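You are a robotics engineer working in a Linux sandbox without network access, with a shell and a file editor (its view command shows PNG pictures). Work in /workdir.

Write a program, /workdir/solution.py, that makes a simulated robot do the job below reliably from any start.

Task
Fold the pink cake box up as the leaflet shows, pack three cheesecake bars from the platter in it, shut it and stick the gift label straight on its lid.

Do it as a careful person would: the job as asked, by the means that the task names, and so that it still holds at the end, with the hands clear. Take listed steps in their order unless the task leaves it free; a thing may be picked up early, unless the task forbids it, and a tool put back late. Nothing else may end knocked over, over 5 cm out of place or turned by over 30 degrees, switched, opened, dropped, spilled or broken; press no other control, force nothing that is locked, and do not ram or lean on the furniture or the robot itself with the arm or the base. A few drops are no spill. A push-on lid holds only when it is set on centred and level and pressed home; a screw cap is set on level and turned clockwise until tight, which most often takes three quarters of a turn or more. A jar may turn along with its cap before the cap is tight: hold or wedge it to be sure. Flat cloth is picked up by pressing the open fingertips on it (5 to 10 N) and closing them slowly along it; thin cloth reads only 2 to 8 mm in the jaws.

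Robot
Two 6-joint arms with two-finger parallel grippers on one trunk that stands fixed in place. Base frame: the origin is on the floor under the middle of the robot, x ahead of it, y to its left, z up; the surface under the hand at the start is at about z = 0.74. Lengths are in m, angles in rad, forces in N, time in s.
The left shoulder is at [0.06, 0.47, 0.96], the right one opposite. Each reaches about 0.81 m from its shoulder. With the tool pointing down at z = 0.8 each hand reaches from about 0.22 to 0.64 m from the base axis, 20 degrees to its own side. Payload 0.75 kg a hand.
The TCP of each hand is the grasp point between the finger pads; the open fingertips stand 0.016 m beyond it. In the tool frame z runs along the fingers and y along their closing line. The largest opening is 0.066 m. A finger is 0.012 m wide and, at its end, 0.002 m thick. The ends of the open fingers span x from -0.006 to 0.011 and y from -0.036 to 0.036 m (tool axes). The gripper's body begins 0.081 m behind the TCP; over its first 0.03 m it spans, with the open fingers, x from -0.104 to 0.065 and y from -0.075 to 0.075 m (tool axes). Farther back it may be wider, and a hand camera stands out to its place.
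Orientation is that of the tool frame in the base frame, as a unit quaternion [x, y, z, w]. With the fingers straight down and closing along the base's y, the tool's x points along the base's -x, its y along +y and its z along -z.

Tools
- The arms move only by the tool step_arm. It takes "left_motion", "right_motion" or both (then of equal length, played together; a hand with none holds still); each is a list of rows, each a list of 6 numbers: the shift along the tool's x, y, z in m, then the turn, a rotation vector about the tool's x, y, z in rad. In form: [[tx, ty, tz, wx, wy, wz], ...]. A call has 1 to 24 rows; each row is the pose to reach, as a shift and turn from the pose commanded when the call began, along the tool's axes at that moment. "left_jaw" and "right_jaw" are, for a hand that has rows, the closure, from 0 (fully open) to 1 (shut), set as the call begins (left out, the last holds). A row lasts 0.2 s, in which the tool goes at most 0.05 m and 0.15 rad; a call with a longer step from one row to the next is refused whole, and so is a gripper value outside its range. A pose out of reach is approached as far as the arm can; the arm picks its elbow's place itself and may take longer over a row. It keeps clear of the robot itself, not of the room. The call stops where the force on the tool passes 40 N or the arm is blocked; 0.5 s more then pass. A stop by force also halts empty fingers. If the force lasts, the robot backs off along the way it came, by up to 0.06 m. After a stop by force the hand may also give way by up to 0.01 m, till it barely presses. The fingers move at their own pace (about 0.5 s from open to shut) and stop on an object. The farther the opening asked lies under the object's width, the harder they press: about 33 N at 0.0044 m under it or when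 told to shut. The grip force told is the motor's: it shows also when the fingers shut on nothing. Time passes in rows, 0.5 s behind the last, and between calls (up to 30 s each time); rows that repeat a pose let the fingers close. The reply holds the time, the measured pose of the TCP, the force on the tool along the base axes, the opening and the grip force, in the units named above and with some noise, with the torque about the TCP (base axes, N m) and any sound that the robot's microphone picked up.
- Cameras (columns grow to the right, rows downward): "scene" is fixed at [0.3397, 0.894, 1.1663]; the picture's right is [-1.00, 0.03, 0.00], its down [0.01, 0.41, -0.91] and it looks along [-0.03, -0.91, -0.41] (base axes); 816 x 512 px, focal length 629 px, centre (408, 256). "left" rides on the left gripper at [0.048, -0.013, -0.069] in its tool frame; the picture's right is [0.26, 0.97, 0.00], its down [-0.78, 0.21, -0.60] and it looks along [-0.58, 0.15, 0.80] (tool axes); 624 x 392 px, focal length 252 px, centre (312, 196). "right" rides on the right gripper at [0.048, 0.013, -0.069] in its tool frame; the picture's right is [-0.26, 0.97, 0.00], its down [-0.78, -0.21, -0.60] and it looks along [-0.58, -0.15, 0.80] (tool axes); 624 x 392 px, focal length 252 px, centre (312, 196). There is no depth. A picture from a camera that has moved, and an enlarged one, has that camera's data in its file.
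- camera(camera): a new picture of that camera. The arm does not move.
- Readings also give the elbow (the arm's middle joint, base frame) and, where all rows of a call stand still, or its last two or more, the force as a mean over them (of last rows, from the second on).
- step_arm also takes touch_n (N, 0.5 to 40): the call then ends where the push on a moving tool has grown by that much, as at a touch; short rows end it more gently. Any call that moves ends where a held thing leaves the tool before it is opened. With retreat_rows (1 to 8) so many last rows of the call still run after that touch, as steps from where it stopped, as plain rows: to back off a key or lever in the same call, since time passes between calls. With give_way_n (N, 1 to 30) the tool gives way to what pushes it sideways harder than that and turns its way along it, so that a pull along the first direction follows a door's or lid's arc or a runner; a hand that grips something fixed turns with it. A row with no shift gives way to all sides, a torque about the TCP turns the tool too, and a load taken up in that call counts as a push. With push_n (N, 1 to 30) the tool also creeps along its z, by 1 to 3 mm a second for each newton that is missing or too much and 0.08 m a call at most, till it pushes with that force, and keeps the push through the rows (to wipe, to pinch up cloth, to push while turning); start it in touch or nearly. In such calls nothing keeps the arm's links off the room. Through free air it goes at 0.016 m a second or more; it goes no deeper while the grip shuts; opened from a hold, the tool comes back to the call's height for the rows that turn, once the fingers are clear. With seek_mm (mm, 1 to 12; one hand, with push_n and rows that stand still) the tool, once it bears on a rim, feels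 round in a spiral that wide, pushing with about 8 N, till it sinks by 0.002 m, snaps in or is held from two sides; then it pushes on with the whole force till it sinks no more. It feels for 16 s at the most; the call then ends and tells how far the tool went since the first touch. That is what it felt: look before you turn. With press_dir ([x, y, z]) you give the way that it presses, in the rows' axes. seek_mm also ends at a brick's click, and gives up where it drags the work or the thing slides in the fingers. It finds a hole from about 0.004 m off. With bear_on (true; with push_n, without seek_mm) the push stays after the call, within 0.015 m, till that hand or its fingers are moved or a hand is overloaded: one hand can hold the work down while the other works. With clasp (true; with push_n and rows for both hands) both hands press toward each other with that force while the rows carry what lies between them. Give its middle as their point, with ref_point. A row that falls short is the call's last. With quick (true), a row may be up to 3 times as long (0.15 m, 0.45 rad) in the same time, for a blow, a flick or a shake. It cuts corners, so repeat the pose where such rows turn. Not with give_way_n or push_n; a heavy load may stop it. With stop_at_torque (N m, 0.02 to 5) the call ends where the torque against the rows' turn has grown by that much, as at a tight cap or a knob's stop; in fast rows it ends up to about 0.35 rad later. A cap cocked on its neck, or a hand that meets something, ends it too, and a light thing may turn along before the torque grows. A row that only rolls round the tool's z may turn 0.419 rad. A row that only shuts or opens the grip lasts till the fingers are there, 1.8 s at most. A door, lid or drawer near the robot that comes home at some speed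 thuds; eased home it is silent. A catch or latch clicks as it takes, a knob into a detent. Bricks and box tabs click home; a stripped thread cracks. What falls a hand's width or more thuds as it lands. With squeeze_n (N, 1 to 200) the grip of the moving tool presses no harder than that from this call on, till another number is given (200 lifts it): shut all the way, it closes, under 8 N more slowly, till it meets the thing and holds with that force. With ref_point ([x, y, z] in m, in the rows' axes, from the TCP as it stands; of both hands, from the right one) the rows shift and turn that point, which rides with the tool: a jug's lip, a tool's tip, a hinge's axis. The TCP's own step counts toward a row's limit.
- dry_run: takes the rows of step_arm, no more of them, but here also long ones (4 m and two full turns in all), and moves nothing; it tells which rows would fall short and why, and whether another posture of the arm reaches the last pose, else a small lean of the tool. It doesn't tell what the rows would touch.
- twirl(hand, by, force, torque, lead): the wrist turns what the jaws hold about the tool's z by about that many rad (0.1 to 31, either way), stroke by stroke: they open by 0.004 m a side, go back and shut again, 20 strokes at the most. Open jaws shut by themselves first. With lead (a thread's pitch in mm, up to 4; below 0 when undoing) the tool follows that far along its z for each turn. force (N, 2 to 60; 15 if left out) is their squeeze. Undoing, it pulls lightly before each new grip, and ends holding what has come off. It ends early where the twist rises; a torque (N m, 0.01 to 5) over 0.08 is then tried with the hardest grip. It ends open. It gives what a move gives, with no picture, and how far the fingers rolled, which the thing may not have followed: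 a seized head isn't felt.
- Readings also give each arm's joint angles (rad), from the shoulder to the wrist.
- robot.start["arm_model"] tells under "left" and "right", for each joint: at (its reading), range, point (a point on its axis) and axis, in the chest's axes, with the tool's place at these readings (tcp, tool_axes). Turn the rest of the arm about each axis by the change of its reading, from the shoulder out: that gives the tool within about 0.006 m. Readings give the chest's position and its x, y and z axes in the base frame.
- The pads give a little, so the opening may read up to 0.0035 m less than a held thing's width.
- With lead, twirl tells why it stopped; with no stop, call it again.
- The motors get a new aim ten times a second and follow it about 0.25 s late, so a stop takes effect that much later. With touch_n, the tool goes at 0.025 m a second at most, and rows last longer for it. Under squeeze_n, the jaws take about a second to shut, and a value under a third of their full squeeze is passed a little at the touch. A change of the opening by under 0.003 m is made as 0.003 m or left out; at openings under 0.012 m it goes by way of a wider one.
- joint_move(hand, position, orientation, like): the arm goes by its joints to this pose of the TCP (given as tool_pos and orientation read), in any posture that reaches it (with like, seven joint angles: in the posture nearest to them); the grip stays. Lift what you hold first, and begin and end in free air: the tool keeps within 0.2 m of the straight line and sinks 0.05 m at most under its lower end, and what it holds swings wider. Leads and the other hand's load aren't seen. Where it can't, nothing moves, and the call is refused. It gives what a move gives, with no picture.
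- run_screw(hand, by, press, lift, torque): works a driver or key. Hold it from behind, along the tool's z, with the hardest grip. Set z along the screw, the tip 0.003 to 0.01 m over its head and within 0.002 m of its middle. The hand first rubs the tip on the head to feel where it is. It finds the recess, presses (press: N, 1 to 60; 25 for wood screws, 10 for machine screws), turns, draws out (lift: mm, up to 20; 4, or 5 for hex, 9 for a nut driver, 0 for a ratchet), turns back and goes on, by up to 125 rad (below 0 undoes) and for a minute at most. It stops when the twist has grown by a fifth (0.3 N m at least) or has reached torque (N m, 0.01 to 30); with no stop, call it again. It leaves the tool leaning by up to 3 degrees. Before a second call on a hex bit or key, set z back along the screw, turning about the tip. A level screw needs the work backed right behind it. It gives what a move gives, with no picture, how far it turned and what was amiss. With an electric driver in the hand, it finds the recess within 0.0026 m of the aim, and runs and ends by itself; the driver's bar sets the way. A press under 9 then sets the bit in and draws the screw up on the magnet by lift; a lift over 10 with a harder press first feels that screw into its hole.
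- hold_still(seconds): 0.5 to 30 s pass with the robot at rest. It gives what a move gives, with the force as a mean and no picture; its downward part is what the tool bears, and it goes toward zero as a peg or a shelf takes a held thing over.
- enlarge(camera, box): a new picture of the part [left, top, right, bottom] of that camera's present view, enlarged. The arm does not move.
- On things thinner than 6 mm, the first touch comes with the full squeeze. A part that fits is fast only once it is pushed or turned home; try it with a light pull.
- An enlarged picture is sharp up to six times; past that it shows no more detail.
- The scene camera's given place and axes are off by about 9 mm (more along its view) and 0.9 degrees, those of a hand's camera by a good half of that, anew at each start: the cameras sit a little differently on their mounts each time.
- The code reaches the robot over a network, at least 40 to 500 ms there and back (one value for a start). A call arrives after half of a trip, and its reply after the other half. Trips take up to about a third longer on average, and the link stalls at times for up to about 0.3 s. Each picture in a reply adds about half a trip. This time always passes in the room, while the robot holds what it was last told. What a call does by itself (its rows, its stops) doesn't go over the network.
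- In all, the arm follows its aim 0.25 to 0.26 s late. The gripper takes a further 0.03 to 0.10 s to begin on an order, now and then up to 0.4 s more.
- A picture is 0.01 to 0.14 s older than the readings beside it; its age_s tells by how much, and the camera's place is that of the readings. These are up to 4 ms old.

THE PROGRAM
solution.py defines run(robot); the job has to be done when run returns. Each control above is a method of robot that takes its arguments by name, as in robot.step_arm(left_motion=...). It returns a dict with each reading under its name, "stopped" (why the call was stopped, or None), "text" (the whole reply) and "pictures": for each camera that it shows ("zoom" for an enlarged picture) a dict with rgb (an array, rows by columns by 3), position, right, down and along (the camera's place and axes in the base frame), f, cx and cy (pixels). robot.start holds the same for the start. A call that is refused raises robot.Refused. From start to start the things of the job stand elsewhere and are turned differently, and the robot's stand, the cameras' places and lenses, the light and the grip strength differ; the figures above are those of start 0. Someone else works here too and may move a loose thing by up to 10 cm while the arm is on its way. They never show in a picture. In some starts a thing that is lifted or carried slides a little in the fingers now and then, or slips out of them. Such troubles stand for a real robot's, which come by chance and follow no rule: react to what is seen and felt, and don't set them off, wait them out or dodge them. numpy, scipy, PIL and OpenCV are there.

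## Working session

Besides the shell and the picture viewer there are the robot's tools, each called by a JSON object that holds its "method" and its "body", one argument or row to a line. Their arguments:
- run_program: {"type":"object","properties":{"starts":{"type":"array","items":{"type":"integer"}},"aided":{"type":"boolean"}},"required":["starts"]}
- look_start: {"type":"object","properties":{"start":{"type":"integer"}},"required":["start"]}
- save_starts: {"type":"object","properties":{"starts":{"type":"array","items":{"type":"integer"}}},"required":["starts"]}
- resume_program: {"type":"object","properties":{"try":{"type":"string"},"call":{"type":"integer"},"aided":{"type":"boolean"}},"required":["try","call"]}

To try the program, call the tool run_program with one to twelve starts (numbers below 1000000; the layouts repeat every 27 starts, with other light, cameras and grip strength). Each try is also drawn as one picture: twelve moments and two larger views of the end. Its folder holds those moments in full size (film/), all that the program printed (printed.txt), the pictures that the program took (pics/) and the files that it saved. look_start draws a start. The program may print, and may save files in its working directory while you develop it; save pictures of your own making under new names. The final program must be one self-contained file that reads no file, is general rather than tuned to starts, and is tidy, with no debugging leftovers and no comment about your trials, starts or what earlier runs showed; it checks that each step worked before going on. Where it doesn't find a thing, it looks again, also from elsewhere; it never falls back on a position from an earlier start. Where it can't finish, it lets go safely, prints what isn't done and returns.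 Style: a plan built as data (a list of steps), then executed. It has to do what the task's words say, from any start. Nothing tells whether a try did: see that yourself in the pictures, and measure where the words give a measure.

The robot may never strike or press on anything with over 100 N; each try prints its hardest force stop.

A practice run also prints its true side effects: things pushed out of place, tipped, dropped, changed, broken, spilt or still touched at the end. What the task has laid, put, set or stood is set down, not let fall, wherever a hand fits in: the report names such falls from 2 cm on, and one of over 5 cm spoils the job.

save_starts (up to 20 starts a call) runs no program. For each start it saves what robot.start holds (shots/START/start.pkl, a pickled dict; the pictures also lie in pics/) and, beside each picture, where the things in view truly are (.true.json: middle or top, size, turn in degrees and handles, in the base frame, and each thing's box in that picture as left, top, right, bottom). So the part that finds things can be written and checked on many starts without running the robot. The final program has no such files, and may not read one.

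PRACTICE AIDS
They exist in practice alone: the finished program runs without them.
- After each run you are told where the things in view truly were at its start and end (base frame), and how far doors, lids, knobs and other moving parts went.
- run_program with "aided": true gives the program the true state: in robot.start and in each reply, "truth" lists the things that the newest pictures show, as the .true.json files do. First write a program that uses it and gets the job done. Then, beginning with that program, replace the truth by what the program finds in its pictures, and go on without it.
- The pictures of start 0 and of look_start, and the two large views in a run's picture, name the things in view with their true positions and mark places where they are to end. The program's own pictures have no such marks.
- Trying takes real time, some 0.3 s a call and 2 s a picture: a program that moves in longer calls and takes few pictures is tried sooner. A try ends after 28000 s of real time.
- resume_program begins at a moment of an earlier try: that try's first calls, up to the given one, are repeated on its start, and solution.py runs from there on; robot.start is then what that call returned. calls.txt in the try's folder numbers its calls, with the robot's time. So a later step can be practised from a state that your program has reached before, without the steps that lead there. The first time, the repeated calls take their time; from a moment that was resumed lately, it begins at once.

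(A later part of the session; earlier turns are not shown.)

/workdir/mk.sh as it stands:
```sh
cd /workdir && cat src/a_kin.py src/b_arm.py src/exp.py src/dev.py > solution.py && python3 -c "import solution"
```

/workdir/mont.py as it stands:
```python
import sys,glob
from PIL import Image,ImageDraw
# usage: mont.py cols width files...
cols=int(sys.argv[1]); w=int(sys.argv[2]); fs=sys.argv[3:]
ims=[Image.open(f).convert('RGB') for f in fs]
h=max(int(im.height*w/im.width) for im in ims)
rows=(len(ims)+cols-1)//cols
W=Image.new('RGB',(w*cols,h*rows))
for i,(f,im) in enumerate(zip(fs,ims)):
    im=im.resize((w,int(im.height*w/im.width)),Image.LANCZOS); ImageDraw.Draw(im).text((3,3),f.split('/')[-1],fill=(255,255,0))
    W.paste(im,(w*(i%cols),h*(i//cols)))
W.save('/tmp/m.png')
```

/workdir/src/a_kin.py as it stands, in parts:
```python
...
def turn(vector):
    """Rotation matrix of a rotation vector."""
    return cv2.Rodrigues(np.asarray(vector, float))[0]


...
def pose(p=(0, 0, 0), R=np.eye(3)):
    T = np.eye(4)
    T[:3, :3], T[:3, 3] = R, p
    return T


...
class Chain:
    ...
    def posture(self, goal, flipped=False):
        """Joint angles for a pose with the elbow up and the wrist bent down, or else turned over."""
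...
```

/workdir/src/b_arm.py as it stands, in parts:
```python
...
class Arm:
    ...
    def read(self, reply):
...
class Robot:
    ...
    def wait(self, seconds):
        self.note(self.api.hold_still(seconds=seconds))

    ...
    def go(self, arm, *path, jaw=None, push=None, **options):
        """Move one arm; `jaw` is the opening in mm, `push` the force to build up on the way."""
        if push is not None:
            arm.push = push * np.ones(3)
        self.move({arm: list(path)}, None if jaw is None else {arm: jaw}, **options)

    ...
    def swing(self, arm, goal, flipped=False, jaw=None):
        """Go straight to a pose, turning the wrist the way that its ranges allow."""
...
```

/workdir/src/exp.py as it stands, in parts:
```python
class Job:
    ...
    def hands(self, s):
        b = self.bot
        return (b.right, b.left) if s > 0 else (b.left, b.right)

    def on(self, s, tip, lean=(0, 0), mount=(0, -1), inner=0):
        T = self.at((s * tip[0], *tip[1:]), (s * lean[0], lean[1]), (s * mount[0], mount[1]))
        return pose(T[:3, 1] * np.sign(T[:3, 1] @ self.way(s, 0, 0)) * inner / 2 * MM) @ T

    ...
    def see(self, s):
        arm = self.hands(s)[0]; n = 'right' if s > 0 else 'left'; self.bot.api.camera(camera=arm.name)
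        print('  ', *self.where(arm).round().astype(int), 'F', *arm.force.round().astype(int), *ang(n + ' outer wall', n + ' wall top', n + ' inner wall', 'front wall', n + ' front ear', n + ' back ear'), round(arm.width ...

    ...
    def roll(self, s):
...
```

```bash
cd /workdir; cat src/a_kin.py src/b_arm.py
```

```text
import cv2
import numpy as np
from scipy.optimize import least_squares
from scipy.spatial.transform import Rotation

MM = 0.001
UP = np.array([0.0, 0.0, 1.0])
inv = np.linalg.inv
norm = np.linalg.norm


def unit(v):
    return np.asarray(v, float) / norm(v)


def turn(vector):
    """Rotation matrix of a rotation vector."""
    return cv2.Rodrigues(np.asarray(vector, float))[0]


def turn_of(R):
    """Rotation vector of a rotation matrix."""
    return Rotation.from_matrix(R).as_rotvec()


def pose(p=(0, 0, 0), R=np.eye(3)):
    T = np.eye(4)
    T[:3, :3], T[:3, 3] = R, p
    return T


def apply(T, points):
    return np.asarray(points, float) @ T[:3, :3].T + T[:3, 3]


def about(point, axis, degrees):
    """The motion that turns about a line."""
    R = turn(np.asarray(axis, float) * np.radians(degrees))
    return pose(np.asarray(point, float) - R @ point, R)


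def blend(A, B, t):
    R = A[:3, :3] @ turn(t * turn_of(A[:3, :3].T @ B[:3, :3]))
    return pose(A[:3, 3] + t * (B[:3, 3] - A[:3, 3]), R)


def axes(z, x):
    """Right-handed axes with this z and an x as near as can be to the given one."""
    z = unit(z)
    x = unit(np.asarray(x, float) - z * np.dot(x, z))
    return np.column_stack([x, np.cross(z, x), z])


def cosd(a):
    return np.cos(np.radians(a))


def sind(a):
    return np.sin(np.radians(a))


def wrap(degrees, period=360):
    return (degrees + period / 2) % period - period / 2


JOINTS = [0, 1, 3, 4, 5, 6]


class Chain:
    """Kinematics of one arm."""

    def __init__(self, model, chest):
        self.at = np.array(model['at'])[JOINTS]
        self.range = np.array(model['range'])[JOINTS]
        self.points = apply(chest, np.array(model['point'])[JOINTS])
        self.axes = np.array([unit(chest[:3, :3] @ model['axis'][j]) for j in JOINTS])
        R = Rotation.from_matrix(np.array(model['tool_axes']).T).as_matrix()
        self.tool = chest @ pose(model['tcp'], R)

    def forward(self, q):
        """Tool pose and Jacobian."""
        T, points, lines = np.eye(4), [], []
        for p, a, angle in zip(self.points, self.axes, q - self.at):
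            points.append(apply(T, p))
            lines.append(T[:3, :3] @ a)
            R = turn(a * angle)
            T = T @ pose(p - R @ p, R)
        T = T @ self.tool
        lines = np.array(lines)
        return T, np.vstack([np.cross(lines, T[:3, 3] - points).T, lines.T])

    def fk(self, q):
        return self.forward(q)[0]

    def ik(self, goal, q, free=False):
        """Joint angles near q for a pose, and by how much they miss it."""
        for _ in range(40):
            T, J = self.forward(q)
            miss = np.r_[goal[:3, 3] - T[:3, 3], turn_of(goal[:3, :3] @ T[:3, :3].T)]
            if np.abs(miss).max() < 1e-5:
                break
            step = np.linalg.solve(J.T @ J + 1e-5 * np.eye(6), J.T @ miss)
            q = q + step * min(1, 0.4 / np.abs(step).max())
            q = q if free else np.clip(q, *self.range.T)
        return q, norm(miss[:3]) + 0.1 * norm(miss[3:])

    def place(self, point, q):
        """The same wrist angles, with the first three joints set to bring the tool to a point."""
        for _ in range(12):
            T, J = self.forward(q)
            A = J[:3, :3]
            q = q + np.r_[np.linalg.solve(A.T @ A + 1e-3 * np.eye(3), A.T @ (point - T[:3, 3])), 0, 0, 0]
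        return np.clip(q, *self.range.T)

    def posture(self, goal, flipped=False):
        """Joint angles for a pose with the elbow up and the wrist bent down, or else turned over."""
        out = goal[:3, 3] - 0.2 * goal[:3, 2] - self.points[1]
        q = np.array([np.arctan2(out[1], out[0]) * self.axes[0, 2], 0.4, 1.2, 0, 1.4, 0])
        T, J = self.forward(q)
        level = turn(np.cross(goal[:3, 2], T[:3, 2])) @ goal[:3, 0]
        q[5] = np.arctan2(level @ T[:3, 1], level @ T[:3, 0]) * (J[3:, 5] @ T[:3, 2])
        q = self.ik(goal, q, free=True)[0]
        if flipped:
            q[3:] = q[3] + np.pi, -q[4], q[5] + np.pi
        return self.ik(goal, np.clip(wrap(q, 2 * np.pi), *self.range.T))


TIP = np.array([0.004, 0.0, 0.016])                  # middle of the fingertips, tool frame
STIFFNESS = np.array([80, 250, 220, 70, 103, 12.0])  # of the joints, N m / rad
DEAD_BAND = np.radians([0.3, 0.62, 0.4, 0.12, 0.1, 0.3])
SAG = np.radians([0, 1.8, 1.5, 0, 0, 0])             # per metre of lever


class Trouble(Exception):
    """A step did not go as it should."""


class Arm:
    """One arm. `offset` corrects its joint readings, `push` is a force that it is to exert."""

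    def __init__(self, name, start):
        self.name = name
        chest = pose(start['chest position'], np.array(start['chest axes']).T)
        self.chain = Chain(start['arm_model'][name], chest)
        self.offset, self.bias, self.heading = np.zeros(6), np.zeros(6), np.zeros(6)
        self.read(start)
        self.rest()

    def read(self, reply):
        get = lambda key: np.array(reply[f'{self.name}_{key}'])
        self.raw = pose(get('tool_pos'), Rotation.from_quat(get('orientation')).as_matrix())
        self.q = get('joint angles')[JOINTS]
        J, lever = self.levers(self.q)
        torques = J.T @ np.r_[get('ft_force'), get('ft_torque')]
        trust = 1 / (STIFFNESS * DEAD_BAND + 0.1)
        self.force = np.linalg.lstsq(lever.T * trust[:, None], torques * trust, rcond=None)[0]
        self.width = float(get('gripper_width'))

    def levers(self, q):
        """Jacobians of the tool and of the fingertips."""
        T, J = self.chain.forward(q)
        return J, J[:3] + np.cross(J[3:].T, T[:3, :3] @ TIP).T

    def rest(self):
        """Take the place where the arm stands as its command."""
        self.command, self.goal, self.q_goal = self.raw, self.pose, self.q
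        self.push = self.pushed = np.zeros(3)

    @property
    def pose(self):
        return self.chain.fk(self.q + self.offset) @ inv(self.chain.fk(self.q)) @ self.raw

    @property
    def tip(self):
        return apply(self.pose, TIP)

    def lead(self, path):
        """Commands that lead the soft joints along a path of true poses."""
        q, heading, commands = self.q_goal, self.heading, []
        for T, push in zip(path, np.linspace(self.pushed, self.push, len(path) + 1)[1:]):
            true, miss = self.chain.ik(T, q + self.offset)
            if miss > 0.004:
                raise Trouble(f'the {self.name} arm cannot reach {T[:3, 3].round(3)}')
            heading = np.clip(heading + (true - self.offset - q) / np.radians(0.15), -1, 1)
            q = true - self.offset
            J, lever = self.levers(q)
            ahead = heading * DEAD_BAND + SAG * J[2] + lever.T @ push / STIFFNESS
            commands.append(self.chain.fk(q + ahead + self.bias))
        return commands, q, heading


def subdivide(paths, step, angle):
    """Cut paths of equal length into common short rows; their first poses are left out."""
    rows = {arm: [] for arm in paths}
    for legs in zip(*(zip(path, path[1:]) for path in paths.values())):
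        size = max(max(norm(B[:3, 3] - A[:3, 3]) / step, norm(turn_of(A[:3, :3].T @ B[:3, :3])) / angle)
                   for A, B in legs)
        count = max(1, int(np.ceil(size - 1e-6)))
        for arm, (A, B) in zip(paths, legs):
            rows[arm] += [blend(A, B, (i + 1) / count) for i in range(count)]
    return rows


class Robot:
    """Both arms, moved in true poses."""

    def __init__(self, api):
        self.api = api
        self.left, self.right = Arm('left', api.start), Arm('right', api.start)
        self.arms = (self.left, self.right)
        self.heard = ''

    def note(self, reply):
        for arm in self.arms:
            arm.read(reply)
        self.heard += ' '.join(line for line in reply['text'].split('\n') if 'sound' in line)
        return reply

    def sync(self, arm, q=None):
        """Make the robot's commanded pose known, where the arm stands or at these joint angles."""
        T, q = (arm.raw, arm.q) if q is None else (arm.chain.fk(q), q)
        self.note(self.api.joint_move(hand=arm.name, position=T[:3, 3].tolist(), like=np.insert(q, 2, 0).tolist(),
                                      orientation=Rotation.from_matrix(T[:3, :3]).as_quat().tolist()))
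        arm.rest()
        arm.command = T

    def wait(self, seconds):
        self.note(self.api.hold_still(seconds=seconds))

    def move(self, paths, jaws=None, step=0.03, learn=False, **options):
        """Play paths of equal length together, in rows of at most `step` metres."""
        paths = subdivide({arm: [arm.goal, *path] for arm, path in paths.items()}, step, 0.13)
        plans = {arm: arm.lead(path) for arm, path in paths.items()}
        rows = subdivide({arm: [arm.command, *plans[arm][0]] for arm in paths}, 0.048, 0.145)
        while any(rows.values()):
            call = dict(options)
            for arm in rows:
                steps = [inv(arm.command) @ T for T in rows[arm][:24]]
                call[arm.name + '_motion'] = [np.r_[T[:3, 3], turn_of(T[:3, :3])].tolist() for T in steps]
                if jaws and arm in jaws:
                    call[arm.name + '_jaw'] = float(np.clip(1 - jaws[arm] / 66, 0, 1))
            reply = self.note(self.api.step_arm(**call))
            if reply['stopped'] or 'out of reach' in reply['text']:
                for arm in self.arms if reply['stopped'] else rows:
                    arm.rest()
                raise Trouble(f'a move fell short: {reply["stopped"] or "out of reach"}')
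            for arm in rows:
                arm.command, rows[arm] = rows[arm][:24][-1], rows[arm][24:]
        for arm, (_, q, heading) in plans.items():
            arm.goal, arm.q_goal, arm.heading, arm.pushed = paths[arm][-1], q, heading, arm.push
            if learn:
                arm.bias += 0.7 * np.clip(q - arm.q, -0.02, 0.02)

    def go(self, arm, *path, jaw=None, push=None, **options):
        """Move one arm; `jaw` is the opening in mm, `push` the force to build up on the way."""
        if push is not None:
            arm.push = push * np.ones(3)
        self.move({arm: list(path)}, None if jaw is None else {arm: jaw}, **options)

    def settle(self, arm, *path, **options):
        """Move through free air and take up what the arm falls short by."""
        self.go(arm, *path, learn=True, **options)
        for _ in range(2):
            if norm(arm.tip - apply(arm.goal, TIP)) > 1.5 * MM:
                self.go(arm, arm.goal, learn=True)

    def swing(self, arm, goal, flipped=False, jaw=None):
        """Go straight to a pose, turning the wrist the way that its ranges allow."""
        q, miss = arm.chain.posture(goal, flipped)
        if miss > 0.004:
            raise Trouble(f'the {arm.name} arm cannot reach {goal[:3, 3].round(3)}')
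        here = arm.q_goal + arm.offset
        path = [arm.chain.place((1 - t) * arm.goal[:3, 3] + t * goal[:3, 3], here + t * (q - here))
                for t in np.linspace(0, 1, 3 + int(np.abs(q - here).max() / 0.5))[1:-1]]
        if here[4] * q[4] < 0:
            for stage in path + [q]:
                self.sync(arm, stage - arm.offset)
            path = []
        self.go(arm, *map(arm.chain.fk, path), goal, jaw=jaw)
```

```bash
cd /workdir; cat src/exp.py src/dev.py
```

```text
class Job:
    def __init__(self, api):
        self.bot = Robot(api)

    def setup(self):
        b = self.bot
        b.right.offset = np.radians([1.01, -0.12, 0.15, -2.37, -0.8, 0.4]); b.left.offset = np.radians([0.44, -0.2, 0.55, -0.21, -1.87, -1.38])
        b.sync(b.left); b.sync(b.right)
        self.locate()

    def locate(self):
        self.box = true_box()

    def way(self, *v):
        return self.box[:3, :3] @ np.array(v, float)

    def at(self, tip, lean=(0, 0), mount=(0, -1), local=TIP):
        R = axes(-self.way(*np.tan(np.radians(lean)), 1), -self.way(*mount, 0))
        return pose(apply(self.box, np.array(tip, float) * MM) - R @ local, R)

    def where(self, arm, local=TIP):
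        return apply(inv(self.box), apply(arm.pose, local)) / MM

    def hold(self, arm, x, y, lean, mount=(0, -1), force=18, high=90):
        b = self.bot
        b.swing(arm, self.at((x, y, high), lean, mount), jaw=0)
        b.settle(arm, self.at((x, y, 15), lean, mount))
        b.go(arm, self.at((x, y, 5), lean, mount))
        b.go(arm, arm.goal, arm.goal, push=-force * UP)
        if abs(arm.force[2] - force) > 3:
            b.go(arm, arm.goal, push=arm.push + (arm.force[2] - force) * UP)
        print('  hold', self.where(arm).round(1), arm.force)

    def let_go(self, arm, rise=80):
        self.bot.go(arm, arm.goal, push=0)
        self.bot.go(arm, pose(UP * rise * MM) @ arm.goal)

    def shift(self, x, y, yaw):
        b = self.bot; L, R = b.arms; force = 9
        self.hold(L, -180, 0, (0, 0), (1, 0), force=force); self.hold(R, 180, 0, (0, 0), (-1, 0), force=force)
        goal = pose([x, y, 0.74], turn(UP * np.radians(yaw)))
        grips = {a: inv(self.box) @ a.goal for a in b.arms}
        n = int(max(norm(apply(goal @ g, TIP) - a.tip) for a, g in grips.items()) / 0.025) + 1
        for k in range(n):
            B = blend(self.box, goal, (k + 1) / n)
            for a, g in grips.items():
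                way = apply(B @ g, TIP) - apply(a.goal, TIP)
                a.push = 0.5 * force * way / max(norm(way), 0.005) + UP * (a.push[2] + 0.5 * (a.force[2] - force))
            b.move({a: [B @ g] for a, g in grips.items()}, step=0.008)
            print('  dragged', [((a.tip - apply(a.goal, TIP)) / MM).round(1) for a in b.arms], L.force, R.force)
        for a in b.arms: a.push = np.zeros(3)
        b.move({a: [pose(UP * 0.01) @ a.goal] for a in b.arms})
        b.move({a: [pose(UP * 0.07) @ a.goal] for a in b.arms}); self.locate()

    def rock(self, arm, hinge, out, length, mount, top=50, press=22, squeeze=12, gap=4, tilt=-2.0, then=None):
        b = self.bot; out = np.array([*out, 0.0]); hinge = np.array([*hinge, 0.0])
        R0 = self.at(hinge, (0, 0), mount)[:3, :3]
        side = np.sign(R0[:, 1] @ self.way(*out)); axis = np.cross(self.way(*out), UP)
        def A(inner, width, a):
            R = turn(axis * np.radians(a)) @ R0
            return pose(inner - R @ (TIP - np.array([0, side * (width / 2 + 1) * MM, 0])), R)
        fingers = lambda: [self.where(arm, TIP + np.array([0, s * side * arm.width / 2, 0])) - hinge for s in (-1, 1)]
        o = []
        def W():
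            i, e = fingers()
            o.append(f'[{i @ out:.1f},{i[2]:.1f} {e @ out:.1f},{e[2]:.1f} w{arm.width / MM:.1f} F{arm.force @ self.way(*out):.0f},{arm.force[2]:.0f} T{np.array(b.api.last[arm.name + "_ft_torque"]) @ axis:.2f} {ang()}]')
        start = apply(self.box, (hinge + (length + gap - 67) * out + 2.8 * UP) * MM)
        b.swing(arm, A(start + 0.05 * UP, 66, tilt), jaw=66)
        b.settle(arm, A(start + 0.008 * UP, 66, tilt)); W()
        b.go(arm, A(start, 66, tilt)); b.go(arm, arm.goal, arm.goal, push=-press * UP); W()
        b.go(arm, *[arm.goal] * 6, jaw=0, squeeze_n=squeeze); W()
        w = arm.width / MM
        pivot = apply(arm.pose, TIP - np.array([0, side * (w / 2 + 1) * MM, 0])); pivot[2] = start[2]
        for a in (10, 25, top):
            b.go(arm, *[A(pivot, w, x) for x in np.linspace(a - 9, a, 3)], push=-0.7 * press * UP); W()
        b.wait(3)
        if then: then()
        b.go(arm, A(pivot, w, top - 10), A(pivot, w, top / 2))
        b.go(arm, A(pivot + 0.003 * UP, w, top / 2), arm.goal, push=0, jaw=66)
        b.go(arm, pose(0.06 * (UP + 0.2 * self.way(*out))) @ A(pivot, w, top / 2))
        b.api.camera(camera=arm.name); print('  rock', o[2], o[-1], ang()); self.locate()

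    def show(self, arm, lo=TIP):
        print('  ', self.where(arm, lo).round(1), arm.force, ang())


    def peek(self, arm, cam='scene'):
        self.bot.api.camera(camera=cam); x = THINGS['pink cake box']
        print('  ', *self.where(arm).round().astype(int), 'F', *arm.force.round().astype(int), ang(), '|', *(np.array(x['centre']) * 1000).round().astype(int), int(x['yaw']), x['tilt'])

    def back_ear(self, s, e, a=90, tilt=0, back=0, up=0, rho=17, r=36, phi=36):
        X, Y = np.eye(3)[:2]
        T = self.box @ about(np.array([0, -56.5, 0]) * MM, X, tilt) @ about(np.array([0, 56.5, 1.4]) * MM, X, a) @ about(np.array([s * 90, 0, 1.4]) * MM, Y, -s * e)
        R = axes((-s * cosd(phi), -sind(phi), 0), (s * sind(phi), -cosd(phi), 0))
        return pose(UP * up * MM) @ T @ pose(np.array([s * (90 + rho), 56.5 + r, 1.4]) * MM - R @ (TIP + [0, 0, back * MM]), R)

    def seesaw(self):
        b = self.bot; L, R = b.arms
        G = lambda **k: self.back_ear(-1, 20, 0, 30, **k)
        b.swing(L, G(back=90, up=100), True)
        b.go(L, G(back=70, up=30), jaw=66)
        b.swing(R, self.at((30, -92, 80), (20, 18), (-1, 0)), jaw=0)
        b.go(R, self.at((30, -88, 42), (20, 18), (-1, 0)))
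        b.go(R, self.at((30, -97, 25), (20, 18), (-1, 0)), self.at((30, -102, 5), (20, 18), (-1, 0)), step=0.008, push=-6 * UP)
        b.settle(L, G(back=60, up=-5))
        b.go(L, G(up=-5), step=0.015)
        b.go(L, *[G()] * 5, jaw=0, squeeze_n=200); self.peek(L); print(L.width)
        b.go(R, self.at((30, -100, 50), (20, 5), (-1, 0)), self.at((220, -90, 140), (20, 5), (-1, 0)), push=0)

    def back_wall(self):
        b = self.bot; L, R = b.arms
        G = lambda a: self.back_ear(-1, np.clip(30 * (90 - a) / 60, -28, 28), a)
        b.go(L, G(45), step=0.01)
        b.go(L, *[G(x) for x in range(60, 151, 10)], push=-7 * UP, step=0.01)
        b.wait(6); self.peek(L)
        b.go(L, *[G(x) for x in (135, 120, 108)], self.back_ear(-1, -3), push=-5 * UP); self.peek(L)

    def fold_back_ear(self, s):
        b = self.bot; arm, other = self.hands(s)
        self.locate()
        self.hold(other, -s * 135, -22, (0, 0), (-s, 0), force=22)
        if s > 0:
            self.park(s); b.swing(arm, self.back_ear(s, 10, back=120, up=60), True)
            b.settle(arm, self.back_ear(s, -9, back=60), jaw=40)
            b.go(arm, self.back_ear(s, -9), step=0.015)
            b.go(arm, *[arm.goal] * 5, jaw=0, squeeze_n=200); self.peek(arm); print(arm.width)
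        b.go(arm, *[self.back_ear(s, e) for e in range(0, 141, 20)], push=0)
        b.wait(6); self.peek(arm)
        b.go(arm, *[self.back_ear(s, e) for e in (120, 100, 82)])
        b.go(arm, *[arm.goal] * 2, jaw=20)
        b.go(arm, self.back_ear(s, 82, back=30, up=20), self.back_ear(s, 75, back=70, up=50)); self.peek(arm)
        b.swing(arm, self.on(s, (220, -80, 170)))
        self.let_go(other, 120); self.peek(arm); self.locate()

    def front2(self):
        self.rock(self.bot.right, (45, -56.5), (0, -1), 56.6, (-1, 0), 50)

    def hands(self, s):
        b = self.bot
        return (b.right, b.left) if s > 0 else (b.left, b.right)

    def on(self, s, tip, lean=(0, 0), mount=(0, -1), inner=0):
        T = self.at((s * tip[0], *tip[1:]), (s * lean[0], lean[1]), (s * mount[0], mount[1]))
        return pose(T[:3, 1] * np.sign(T[:3, 1] @ self.way(s, 0, 0)) * inner / 2 * MM) @ T

    def park(self, s):
        self.bot.swing(self.hands(s)[0], self.on(s, (250, -30, 160)))

    def side_rock(self, s, top=45):
        self.park(-s)
        self.rock(self.hands(s)[0], (s * 163.2, -10), (s, 0), 61, (0, -1), top)

    def front_push(self):
        b = self.bot; L, R = b.arms
        self.hold(R, 135, 0, (10, 0), (1, 0), force=25)
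        arc = lambda a, r, ly: self.at((35, -56.5 - r * cosd(a), 1 + r * sind(a)), (-15, ly), (0, -1))
        b.swing(L, self.at((35, -125, 90), (-15, 5), (0, -1)), jaw=0)
        b.go(L, self.at((35, -124, 16), (-15, 5), (0, -1))); self.peek(L)
        b.go(L, arc(25, 58, 5), arc(40, 52, 0), arc(55, 50, -5), arc(70, 50, -10), *[arc(a, 52, -12) for a in (85, 100, 115, 130, 146)], step=0.008)
        b.wait(6); self.peek(L)
        b.go(L, *[arc(a, 52, -12) for a in (130, 110, 90, 70)], arc(65, 60, -10), arc(75, 110, -10), step=0.015)
        self.peek(L); self.locate()

    def fold_front_ear(self, s):
        b = self.bot; arm, other = self.hands(s)
        if s > 0:
            self.let_go(arm, 120); self.hold(other, -s * 135, -22, (0, 0), (-s, 0), force=22)
        G = lambda e, z=36, rho=30: self.on(s, (90 + rho * cosd(e), -57.5 + rho * sind(e), z), (0, 0), (-cosd(e), -sind(e)))
        b.swing(arm, G(0, 100), jaw=36); b.settle(arm, G(0, 75)); b.go(arm, G(0))
        b.go(arm, *[arm.goal] * 5, jaw=0, squeeze_n=200); self.peek(arm, arm.name); print(arm.width)
        for es in ((20, 40), (55, 70, 85), (100, 115, 130, 138)):
            b.go(arm, *[G(e) for e in es]); self.peek(arm, arm.name)
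        b.wait(6); self.peek(arm, arm.name)
        b.go(arm, *[G(e) for e in (120, 100, 82)])
        b.go(arm, *[arm.goal] * 2, jaw=20)
        b.go(arm, G(82, 110)); self.peek(arm); self.locate()

    def see(self, s):
        arm = self.hands(s)[0]; n = 'right' if s > 0 else 'left'; self.bot.api.camera(camera=arm.name)
        print('  ', *self.where(arm).round().astype(int), 'F', *arm.force.round().astype(int), *ang(n + ' outer wall', n + ' wall top', n + ' inner wall', 'front wall', n + ' front ear', n + ' back ear'), round(arm.width / MM, 1))

    def lift_side(self, s):
        b = self.bot; arm, other = self.hands(s)
        if other.push.any(): self.let_go(other, 110)
        if arm.push.any(): self.let_go(arm, 110)
        self.park(s)
        self.hold(other, -s * 56, -22, (-s * 8, 0), (-s, 0), force=24, high=110)
        P = lambda x, z, w=0, lean=0: self.on(s, (x, -8, z), (lean, 0), inner=-w)
        b.swing(arm, P(230, 60, 40), jaw=40); b.settle(arm, P(230, 8, 40))
        b.go(arm, *[P(*x, 40) for x in ((219, 9), (211, 22), (199, 34), (183, 42), (170, 42))], step=0.008)
        b.go(arm, *[P(166, 42)] * 5, jaw=0, squeeze_n=200); self.see(s)
        Q = lambda o, lean, up=40, r=70: P(93.2 + r * cosd(o) + up * sind(lean), 1.4 + r * sind(o) + up * cosd(lean), 0, lean)
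        b.go(arm, *[Q(o, 0) for o in range(10, 91, 10)], step=0.012); self.see(s)
        b.wait(3)
        b.go(arm, Q(70, 10), Q(55, 15)); b.go(arm, *[arm.goal] * 2, jaw=56); self.see(s)

    def crease_top(self, s):
        b = self.bot; arm, other = self.hands(s)
        P = lambda x, z, w=0, lean=0: self.on(s, (x, -8, z), (lean, 0), inner=-w)
        Q = lambda o, lean, up=1.5, r=63.1: P(93.2 + r * cosd(o) + up * sind(lean), 1.4 + r * sind(o) + up * cosd(lean), 0, lean)
        b.settle(arm, Q(48, 15)); self.see(s)
        b.go(arm, Q(56, 15), Q(65, 15), jaw=20)
        b.go(arm, *[Q(70, 15)] * 4, jaw=0); self.see(s)
        b.go(arm, *[Q(*x) for x in ((60, 0), (55, -10), (45, -20), (35, -28), (27, -28))], step=0.008)
        b.wait(4); self.see(s)
        b.go(arm, Q(36, -22), Q(44, -15)); b.go(arm, *[arm.goal] * 2, jaw=30)
        b.go(arm, Q(44, -15, 80)); self.see(s)

    def roll(self, s):
        b = self.bot; arm, other = self.hands(s)
        P = lambda x, z, w=0, lean=0: self.on(s, (x, -8, z), (lean, 0), inner=w)
        b.go(arm, P(160, 125, 64, 20), jaw=64); b.go(arm, P(150, 88, 64, 33))
        for p, w in (([(112, 86, 33), (88, 84, 33)], 64), ([(72, 83, 33)], 50), ([(57, 80, 33)], 40), ([(50, 68, 28)], 46), ([(48, 50, 15)], 45), ([(58, 36, 6)], 35), ([(70, 25, 0)], 24)):
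            b.go(arm, *[P(x, z, w, lean) for x, z, lean in p], jaw=w, step=0.008); self.see(s)
        b.go(arm, *[P(90, 20)] * 5, jaw=0, squeeze_n=200); self.see(s)
        b.wait(3); self.see(s)
        b.go(arm, *[arm.goal] * 3, jaw=40); self.see(s)

PLAN = [('setup',), ('shift', 0.36, 0, -90)] * 3 + [('front2',), ('side_rock', -1), ('side_rock', 1), ('park', -1), ('seesaw',), ('back_wall',), ('fold_back_ear', -1), ('fold_back_ear', 1), ('front_push',), ('fold_front_ear', -1), ('fold_front_ear', 1), ('lift_side', -1), ('crease_top', -1), ('roll', -1)]

# ---------------- dev harness
import pickle, os, glob, re
np.set_printoptions(suppress=True, legacy='1.25', linewidth=200)
TR = {}; THINGS = {}; N = [0]
def soak(r):
    t = r.get('truth')
    if t is None: return
    t = t['things'] if isinstance(t, dict) else t
    THINGS['bars'] = [x for x in t if x['name'] == 'cheesecake bar'] or THINGS.get('bars')
    for x in t:
        THINGS[x['name']] = x
    TR.clear()
    for x in t:
        if 'now' in x: TR[x['name'][14:]] = x['now']
class Proxy:
    def __init__(s, r): s._r = r; s.start = r.start; s.Refused = r.Refused; soak(r.start)
    def __getattr__(s, k):
        f = getattr(s._r, k)
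        def g(**kw):
            N[0] += 1; r = f(**kw); soak(r); s.__dict__['last'] = r
            if 'time_s' in r: s.__dict__['time'] = r['time_s']
            m = [l for l in r.get('text', '').split('\n') if l.strip() and not re.match('(left_|right_|chest |time_s|truth|picture|Picture|scene|left:|right:|left joints allow|right joints allow)', l)]
            if m and k not in ('camera', 'enlarge', 'dry_run'): print('   TEXT', N[0], k, [l[:300] for l in m[:3]])
            return r
        return g
SHORT = lambda k: ''.join(w[0] for w in k.split()).upper()
def ang(*keys):
    if keys: return [TR.get(k) for k in keys]
    return ' '.join(f'{SHORT(k)}={v:.0f}' for k, v in sorted(TR.items()) if abs(v) > 1.5)
def true_box():
    x = THINGS['pink cake box']
    return pose([x['centre'][0], x['centre'][1], 0.74], turn(UP * np.radians(x['yaw'])))
def key(r): return '/workdir/ck/%.2f_%.4f_%.4f.pkl' % (r['time_s'], r['left_tool_pos'][0], r['right_tool_pos'][0])
def checkpoint(job, i, name):
    api = job.bot.api; job.bot.wait(0.5); job.bot.api = None
    def plain(o): return {k: v for k, v in o.__dict__.items()}
    pickle.dump((i, N[0], {k: v for k, v in job.__dict__.items() if k != 'bot'}, [{k: v for k, v in a.__dict__.items() if k != 'chain'} for a in job.bot.arms], START[0], THINGS), open(key(api.last), 'wb'))
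    job.bot.api = api
    b = THINGS.get('pink cake box')
    print(f'== call {N[0]} t={api.time:.0f} next {i}:{name} | {ang()} |', b and (b['centre'], b['yaw'], b['tilt']))
START = [None]
def run(robot):
    api = Proxy(robot); first = 0
    if robot.start['time_s'] > 0.2:
        c = sorted(glob.glob('/workdir/ck/*.pkl'), key=lambda f: sum(abs(float(a) - float(b)) * w for a, b, w in zip(os.path.basename(f)[:-4].split('_'), os.path.basename(key(robot.start))[:-4].split('_'), (1, 1000, 1000))))[0]
        first, N[0], jd, ad, st, th = pickle.load(open(c, 'rb')); print('resume', c, key(robot.start))
        api.start = START[0] = st; job = Job(api); job.__dict__.update(jd); THINGS.update(th); soak(robot.start)
        for a, d in zip(job.bot.arms, ad): a.__dict__.update(d); a.pushed = a.push
    else:
        START[0] = {k: v for k, v in robot.start.items()}; job = Job(api)
    for i, (name, *args) in enumerate(PLAN):
        if i < first: continue
        if i > first: checkpoint(job, i, name)
        getattr(job, name)(*args)
    checkpoint(job, len(PLAN), 'end')
```

```bash
cd /workdir; cat dev/post.py; cat > /tmp/t.py <<'E'
import pickle,numpy as np,solution as S
st=pickle.load(open('shots/5/start.pkl','rb'))
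class F: start=st
job=S.Job(F()); b=job.bot
for X,Y,yaw in ((0.36,0,-90),(0.36,0.03,-85),(0.38,-0.03,-95)):
  job.box=S.pose([X,Y,0.74],S.turn(S.UP*np.radians(yaw)))
  for s in(-1,1):
    arm=job.hands(s)[0]
    for mount in ((0,-1),(0,1)):
      for ly in (-10,0,10,15):
        out=[]
        for x,z,w,lean in ((160,125,64,20),(150,88,64,33),(112,86,64,33),(57,80,40,33),(48,50,45,15),(70,25,24,0)):
            T=job.on(s,(x,-8,z),(lean,ly),mount,inner=w)
            q,e=arm.chain.posture(T)
            out.append('%5.2f %5.2f %5.2f%s'%(*q[3:],'!' if e>0.002 else ' '))
        if X==0.36 and Y==0: print(X,Y,yaw,s,mount,'%3d'%ly,'|'.join(out))
E
PYTHONPATH=. python3 /tmp/t.py
```

```text
import pickle,numpy as np,sys
sys.path.insert(0,'/workdir'); import solution as S
st=pickle.load(open('/workdir/shots/5/start.pkl','rb'))
class F: start=st
job=S.Job(F); L,R=job.bot.arms
def trace(arm,path,flip,show=True):
    q,e=arm.chain.posture(path[0],flip); Q=[]
    for A,B in zip(path,path[1:]):
        for t in np.linspace(0,1,5):
            q,e=arm.chain.ik(S.blend(A,B,t),q,free=True)
        Q.append(np.r_[q,e])
    Q=np.array(Q)
    print('flip',flip,'min',Q.min(0).round(2),'max',Q.max(0).round(2),'|q4|min',abs(Q[:,4]).min().round(2)); return Q
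def box(x,y,yaw): job.box=S.pose([x,y,0.74],S.turn(S.UP*np.radians(yaw)))
if __name__=='__main__':
    print(L.chain.range.T)
    for yaw in (-80,-90,-102):
        box(0.355,0,yaw); print(yaw)
        for flip in (0,1):
            trace(L,[job.back_ear(-1,20,0,30)]+[job.back_ear(-1,np.clip(30*(90-a)/60,-28,28),a) for a in range(45,151,15)],flip)
        for flip in (0,1):
            trace(R,[job.back_ear(1,e) for e in range(-10,141,10)],flip)Traceback (most recent call last):
  File "/tmp/t.py", line 1, in <module>
    import pickle,numpy as np,solution as S
  File "/workdir/solution.py", line 1, in <module>
    import cv2
ModuleNotFoundError: No module named 'cv2'
```

```bash
cd /workdir; tail -20 runs/047_start5/printed.txt; ls runs/047_start5 runs/047_start5/film; ls runs/046_start5/pics | tail
```

```text
Traceback (most recent call last):
  File "solution.py", line 555, in run
    getattr(job, name)(*args)
    ~~~~~~~~~~~~~~~~~~^^^^^^^
  File "solution.py", line 493, in roll
    b.go(arm, P(160, 125, 64, 20), jaw=64); b.go(arm, P(150, 88, 64, 33))
                                            ~~~~^^^^^^^^^^^^^^^^^^^^^^^^^
  File "solution.py", line 258, in go
    self.move({arm: list(path)}, None if jaw is None else {arm: jaw}, **options)
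    ~~~~~~~~~^^^^^^^^^^^^^^^^^^^^^^^^^^^^^^^^^^^^^^^^^^^^^^^^^^^^^^^^^^^^^^^^^^^
  File "solution.py", line 233, in move
    plans = {arm: arm.lead(path) for arm, path in paths.items()}
                  ~~~~~~~~^^^^^^
  File "solution.py", line 183, in lead
    raise Trouble(f'the {self.name} arm cannot reach {T[:3, 3].round(3)}')
<run_path>.Trouble: the left arm cannot reach [0.37  0.194 0.847]
runs/047_start5:
calls.txt
film
film.png
printed.txt
solution.py

runs/047_start5/film:
00_566s.png
01_566s.png
02_566s.png
03_566s.png
04_566s.png
05_566s.png
06_588s.png
07_588s.png
08_588s.png
09_588s.png
10_588s.png
11_588s.png
412_left.json
412_left.png
414_left.json
414_left.png
416_left.json
416_left.png
418_left.json
418_left.png
421_left.json
421_left.png
```

```bash
cd /workdir; sed -i '1i import sys; sys.path.insert(0,"/workdir")' /tmp/t.py; python3 /tmp/t.py
```

```text
0.36 0 -90 -1 (0, -1) -10  0.32  0.53 -2.67 | 1.22  0.39  2.69 | 1.16  0.35  2.83 | 0.92  0.33 -3.05!| 0.03  0.53 -2.20 |-0.20  0.81 -2.01 
0.36 0 -90 -1 (0, -1)   0  0.42  0.74 -2.81 | 1.00  0.59  2.86 | 0.98  0.56  2.97 | 0.87  0.53 -3.05!| 0.26  0.71 -2.45 |-0.00  0.96 -2.21 
0.36 0 -90 -1 (0, -1)  10  0.48  0.95 -2.88 | 0.88  0.78  2.94 | 0.88  0.75  3.03 | 0.84  0.74 -3.05!| 0.38  0.92 -2.58 | 0.15  1.14 -2.34 
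0.36 0 -90 -1 (0, -1)  15  0.49  1.05 -2.91 | 0.84  0.87  2.96 | 0.85  0.85  3.04 | 0.82  0.84 -3.05 | 0.43  1.02 -2.62 | 0.21  1.23 -2.38 
0.36 0 -90 -1 (0, 1) -10  0.32  0.54  0.45 | 1.18  0.41 -0.42 | 1.12  0.37 -0.28 | 0.90  0.34  0.06 | 0.04  0.55  0.92 |-0.20  0.82  1.11 
0.36 0 -90 -1 (0, 1)   0  0.42  0.75  0.32 | 0.98  0.60 -0.27 | 0.96  0.57 -0.16 | 0.86  0.55  0.06 | 0.26  0.73  0.68 | 0.00  0.97  0.92 
0.36 0 -90 -1 (0, 1)  10  0.47  0.96  0.25 | 0.87  0.79 -0.20 | 0.87  0.77 -0.11 | 0.83  0.76  0.07 | 0.38  0.93  0.56 | 0.15  1.15  0.79 
0.36 0 -90 -1 (0, 1)  15  0.49  1.06  0.23 | 0.83  0.89 -0.17 | 0.84  0.87 -0.09 | 0.82  0.86  0.07 | 0.42  1.04  0.52 | 0.20  1.25  0.75 
0.36 0 -90 1 (0, -1) -10  0.32  0.53 -2.67 | 1.21  0.39  2.69 | 1.16  0.36  2.83 | 0.92  0.33 -3.05!| 0.03  0.53 -2.20 |-0.20  0.81 -2.01 
0.36 0 -90 1 (0, -1)   0  0.42  0.74 -2.81 | 1.00  0.59  2.86 | 0.98  0.56  2.97 | 0.87  0.54 -3.05!| 0.26  0.71 -2.45 |-0.00  0.96 -2.21 
0.36 0 -90 1 (0, -1)  10  0.48  0.95 -2.88 | 0.88  0.78  2.94 | 0.88  0.75  3.03 | 0.84  0.74 -3.05!| 0.38  0.92 -2.58 | 0.15  1.14 -2.34 
0.36 0 -90 1 (0, -1)  15  0.49  1.05 -2.91 | 0.84  0.87  2.96 | 0.85  0.85  3.04 | 0.82  0.84 -3.05 | 0.43  1.02 -2.62 | 0.21  1.23 -2.38 
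0.36 0 -90 1 (0, 1) -10  0.32  0.55  0.45 | 1.18  0.41 -0.42 | 1.12  0.37 -0.28 | 0.90  0.34  0.06 | 0.04  0.55  0.92 |-0.20  0.82  1.11 
0.36 0 -90 1 (0, 1)   0  0.42  0.76  0.32 | 0.98  0.60 -0.27 | 0.96  0.57 -0.16 | 0.86  0.55  0.06 | 0.26  0.73  0.68 | 0.00  0.97  0.92 
0.36 0 -90 1 (0, 1)  10  0.47  0.96  0.25 | 0.87  0.79 -0.20 | 0.87  0.77 -0.11 | 0.83  0.76  0.07 | 0.38  0.93  0.56 | 0.15  1.15  0.79 
0.36 0 -90 1 (0, 1)  15  0.49  1.06  0.23 | 0.83  0.89 -0.17 | 0.84  0.87 -0.09 | 0.81  0.86  0.07 | 0.42  1.04  0.52 | 0.20  1.25  0.75 
```

```bash
cd /workdir; python3 - <<'E'
import re
s=open('src/exp.py').read()
a=s.index("    def roll(self, s):"); b=s.index("PLAN =")
s=s[:a]+'''    def roll(self, s):
        b = self.bot; arm, other = self.hands(s)
        P = lambda x, z, w=0, lean=0: self.on(s, (x, -22, z), (lean, max(0, 8 - lean / 2)), inner=w)
        b.swing(arm, P(190, 125, 64, 30), True, jaw=64); b.go(arm, P(150, 88, 64, 33))
        for p, w in (([(112, 86, 33), (88, 84, 33)], 64), ([(72, 83, 33)], 50), ([(57, 80, 33)], 40), ([(50, 68, 28)], 46), ([(48, 50, 15)], 45), ([(58, 36, 6)], 35), ([(70, 25, 2)], 24)):
            b.go(arm, *[P(x, z, w, lean) for x, z, lean in p], jaw=w, step=0.008); self.see(s)
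        b.go(arm, *[P(90, 20, 0, 2)] * 5, jaw=0, squeeze_n=200); self.see(s)
        b.wait(3); self.see(s)
        b.go(arm, *[arm.goal] * 3, jaw=40); self.see(s)

'''+s[b:]
open('src/exp.py','w').write(s)
E
sh mk.sh; python3 chk.py | tail -8
```

```text
fold_back_ear [-1]
fold_back_ear [1]
front_push []
fold_front_ear [-1]
fold_front_ear [1]
lift_side [-1]
crease_top [-1]
roll [-1]
```

{"method": "resume_program", "body": {
  "try": "runs/046_start5",
  "call": 338,
  "aided": true
}}

```text
start 5: the program ran to its end; ended at 617 s after 29 calls; force stops 0; side effects: cakebox is still touched; cakebox left inner is still touched; picture: runs/048_start5/film.png
truly, at the start (base frame, m): pink cake box middle [0.286, 0.003, 0.741], turned -90.0 degrees; cheesecake bar middle [0.465, 0.371, 0.758], turned 20.0 degrees; pink cake box inside top [0.29, 0.003, 0.743], turned -90.0 degrees; cheesecake bar middle [0.493, 0.299, 0.758], turned 25.0 degrees; cheesecake bar middle [0.436, 0.444, 0.758], turned 24.0 degrees; gift label middle [0.562, -0.331, 0.815], turned -124.0 degrees; platter middle [0.465, 0.371, 0.743], turned 22.0 degrees; pink cake box right outer wall middle [0.287, -0.122, 0.741], turned to -0.0 degrees (shut 90.0, open 0.0); pink cake box right wall top middle [0.287, -0.157, 0.741], turned to 0.0 degrees (shut 90.0, open 0.0); pink cake box right front ear middle [0.2, -0.112, 0.741], turned to -0.0 degrees (shut 90.0, open 0.0); pink cake box front wall middle [0.199, 0.003, 0.741], turned to -0.0 degrees (shut 90.0, open 0.0); pink cake box right back ear middle [0.373, -0.111, 0.741], turned to 0.0 degrees (shut 90.0, open 0.0); pink cake box back wall middle [0.374, 0.004, 0.741], turned to -0.0 degrees (shut 90.0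, open 0.0); pink cake box right inner wall middle [0.287, -0.191, 0.741], turned to 0.0 degrees (shut 90.0, open 0.0); pink cake box right lid wing middle [0.462, -0.101, 0.741], turned to 0.0 degrees (shut 90.0, open 0.0); pink cake box left outer wall middle [0.286, 0.128, 0.741], turned to -0.0 degrees (shut 90.0, open 0.0)
truly, at the end (base frame, m): pink cake box middle [0.375, 0.003, 0.741], turned -91.0 degrees; cheesecake bar middle [0.465, 0.371, 0.758], turned 20.0 degrees; pink cake box inside top [0.379, 0.003, 0.743], turned -91.0 degrees; cheesecake bar middle [0.493, 0.299, 0.758], turned 25.0 degrees; cheesecake bar middle [0.436, 0.444, 0.758], turned 24.0 degrees; gift label middle [0.562, -0.331, 0.815], turned -124.0 degrees; pink cake box left wall top middle [0.377, 0.083, 0.806], turned to 40.9 degrees (shut 90.0, open 0.0); pink cake box left inner wall middle [0.376, 0.052, 0.795], turned to 63.0 degrees (shut 90.0, open 0.0); pink cake box left front ear middle [0.329, 0.08, 0.777], turned to 124.8 degrees (shut 90.0, open 0.0); pink cake box left outer wall middle [0.377, 0.091, 0.773], turned to 99.9 degrees (shut 90.0, open 0.0); pink cake box right front ear middle [0.328, -0.093, 0.778], turned to 72.7 degrees (shut 90.0, open 0.0); pink cake box right outer wall middle [0.372, -0.122, 0.742], turned to 0.2 degrees (shut 90.0, open 0.0); pink cake box left back ear middle [0.424, 0.078, 0.777], turned to 124.5 degrees (shut 90.0, open 0.0); pink cake box right back ear middle [0.416, -0.091, 0.778], turned to 81.7 degrees (shut 90.0, open 0.0); pink cake box front wall middle [0.308, 0.005, 0.771], turned to 70.2 degrees (shut 90.0, open 0.0); pink cake box right wall top middle [0.371, -0.157, 0.742], turned to 1.2 degrees (shut 90.0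, open 0.0)
truly, parts that move: pink cake box right outer wall turns from 90 (shut) to 0 (open) degrees: -0 at the start, -0 to 0.2 on the way, 0.2 at the end; pink cake box right wall top turns from 90 (shut) to 0 (open) degrees: 0 at the start, 0 to 1.2 on the way, 1.2 at the end; pink cake box right front ear turns from 90 (shut) to 0 (open) degrees: -0 at the start, -0 to 72.7 on the way, 72.7 at the end; pink cake box front wall turns from 90 (shut) to 0 (open) degrees: -0 at the start, -0 to 78 on the way, 70.2 at the end; pink cake box right back ear turns from 90 (shut) to 0 (open) degrees: 0 at the start, 0 to 81.8 on the way, 81.7 at the end; pink cake box back wall turns from 90 (shut) to 0 (open) degrees: -0 at the start, -0 to 79 on the way, 68.1 at the end; pink cake box right inner wall turns from 90 (shut) to 0 (open) degrees: 0 at the start, 0 to 22.1 on the way, 22.1 at the end; pink cake box right lid wing turns from 90 (shut) to 0 (open) degrees: 0 at the start, -0.5 to 0 on the way, -0.5 at the end
resume /workdir/ck/586.40_0.3679_0.3520.pkl /workdir/ck/586.40_0.3679_0.3520.pkl
   -117 -16 68 F -1 1 1 56.5 52.8 37.8 77.9 79.7 80.8 64.3
   -93 -16 74 F -4 6 8 69.2 48.6 35.2 76.9 83.2 83.7 50.3
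   -73 -16 77 F -5 5 8 92.4 44.8 34.3 76.8 100.0 101.3 39.9
   -62 -15 76 F -6 7 19 100.4 44.8 34.3 73.8 142.5 142.9 45.1
   -60 -16 60 F -2 6 8 100.3 49.9 48.4 68.3 127.0 126.6 46.0
   -63 -15 54 F -5 5 21 101.0 39.5 61.8 68.3 126.4 126.0 39.8
   -63 -15 55 F -6 4 27 101.1 31.2 71.4 68.1 125.4 125.1 37.9
   -64 -15 56 F -2 -3 26 100.7 20.9 82.8 67.7 123.5 123.2 36.7
   -65 -15 56 F -3 -3 26 100.1 16.9 88.2 68.3 122.0 121.6 35.8
   -65 -15 54 F 0 -7 19 100.0 40.9 62.9 70.1 124.9 124.6 40.8
== call 367 t=617 next 20:end | FW=70 LBE=124 LFE=125 LIW=63 LOW=100 LWT=41 RBE=82 RFE=73 | ([0.375, 0.003, 0.741], -91.0, 0)
```

```bash
cd /workdir; ls runs/048_start5/pics | grep png; python3 mont.py 4 480 $(ls runs/048_start5/pics/*.png | head -8)
```

```text
412_left.png
414_left.png
416_left.png
418_left.png
420_left.png
422_left.png
424_left.png
426_left.png
428_left.png
430_left.png
```

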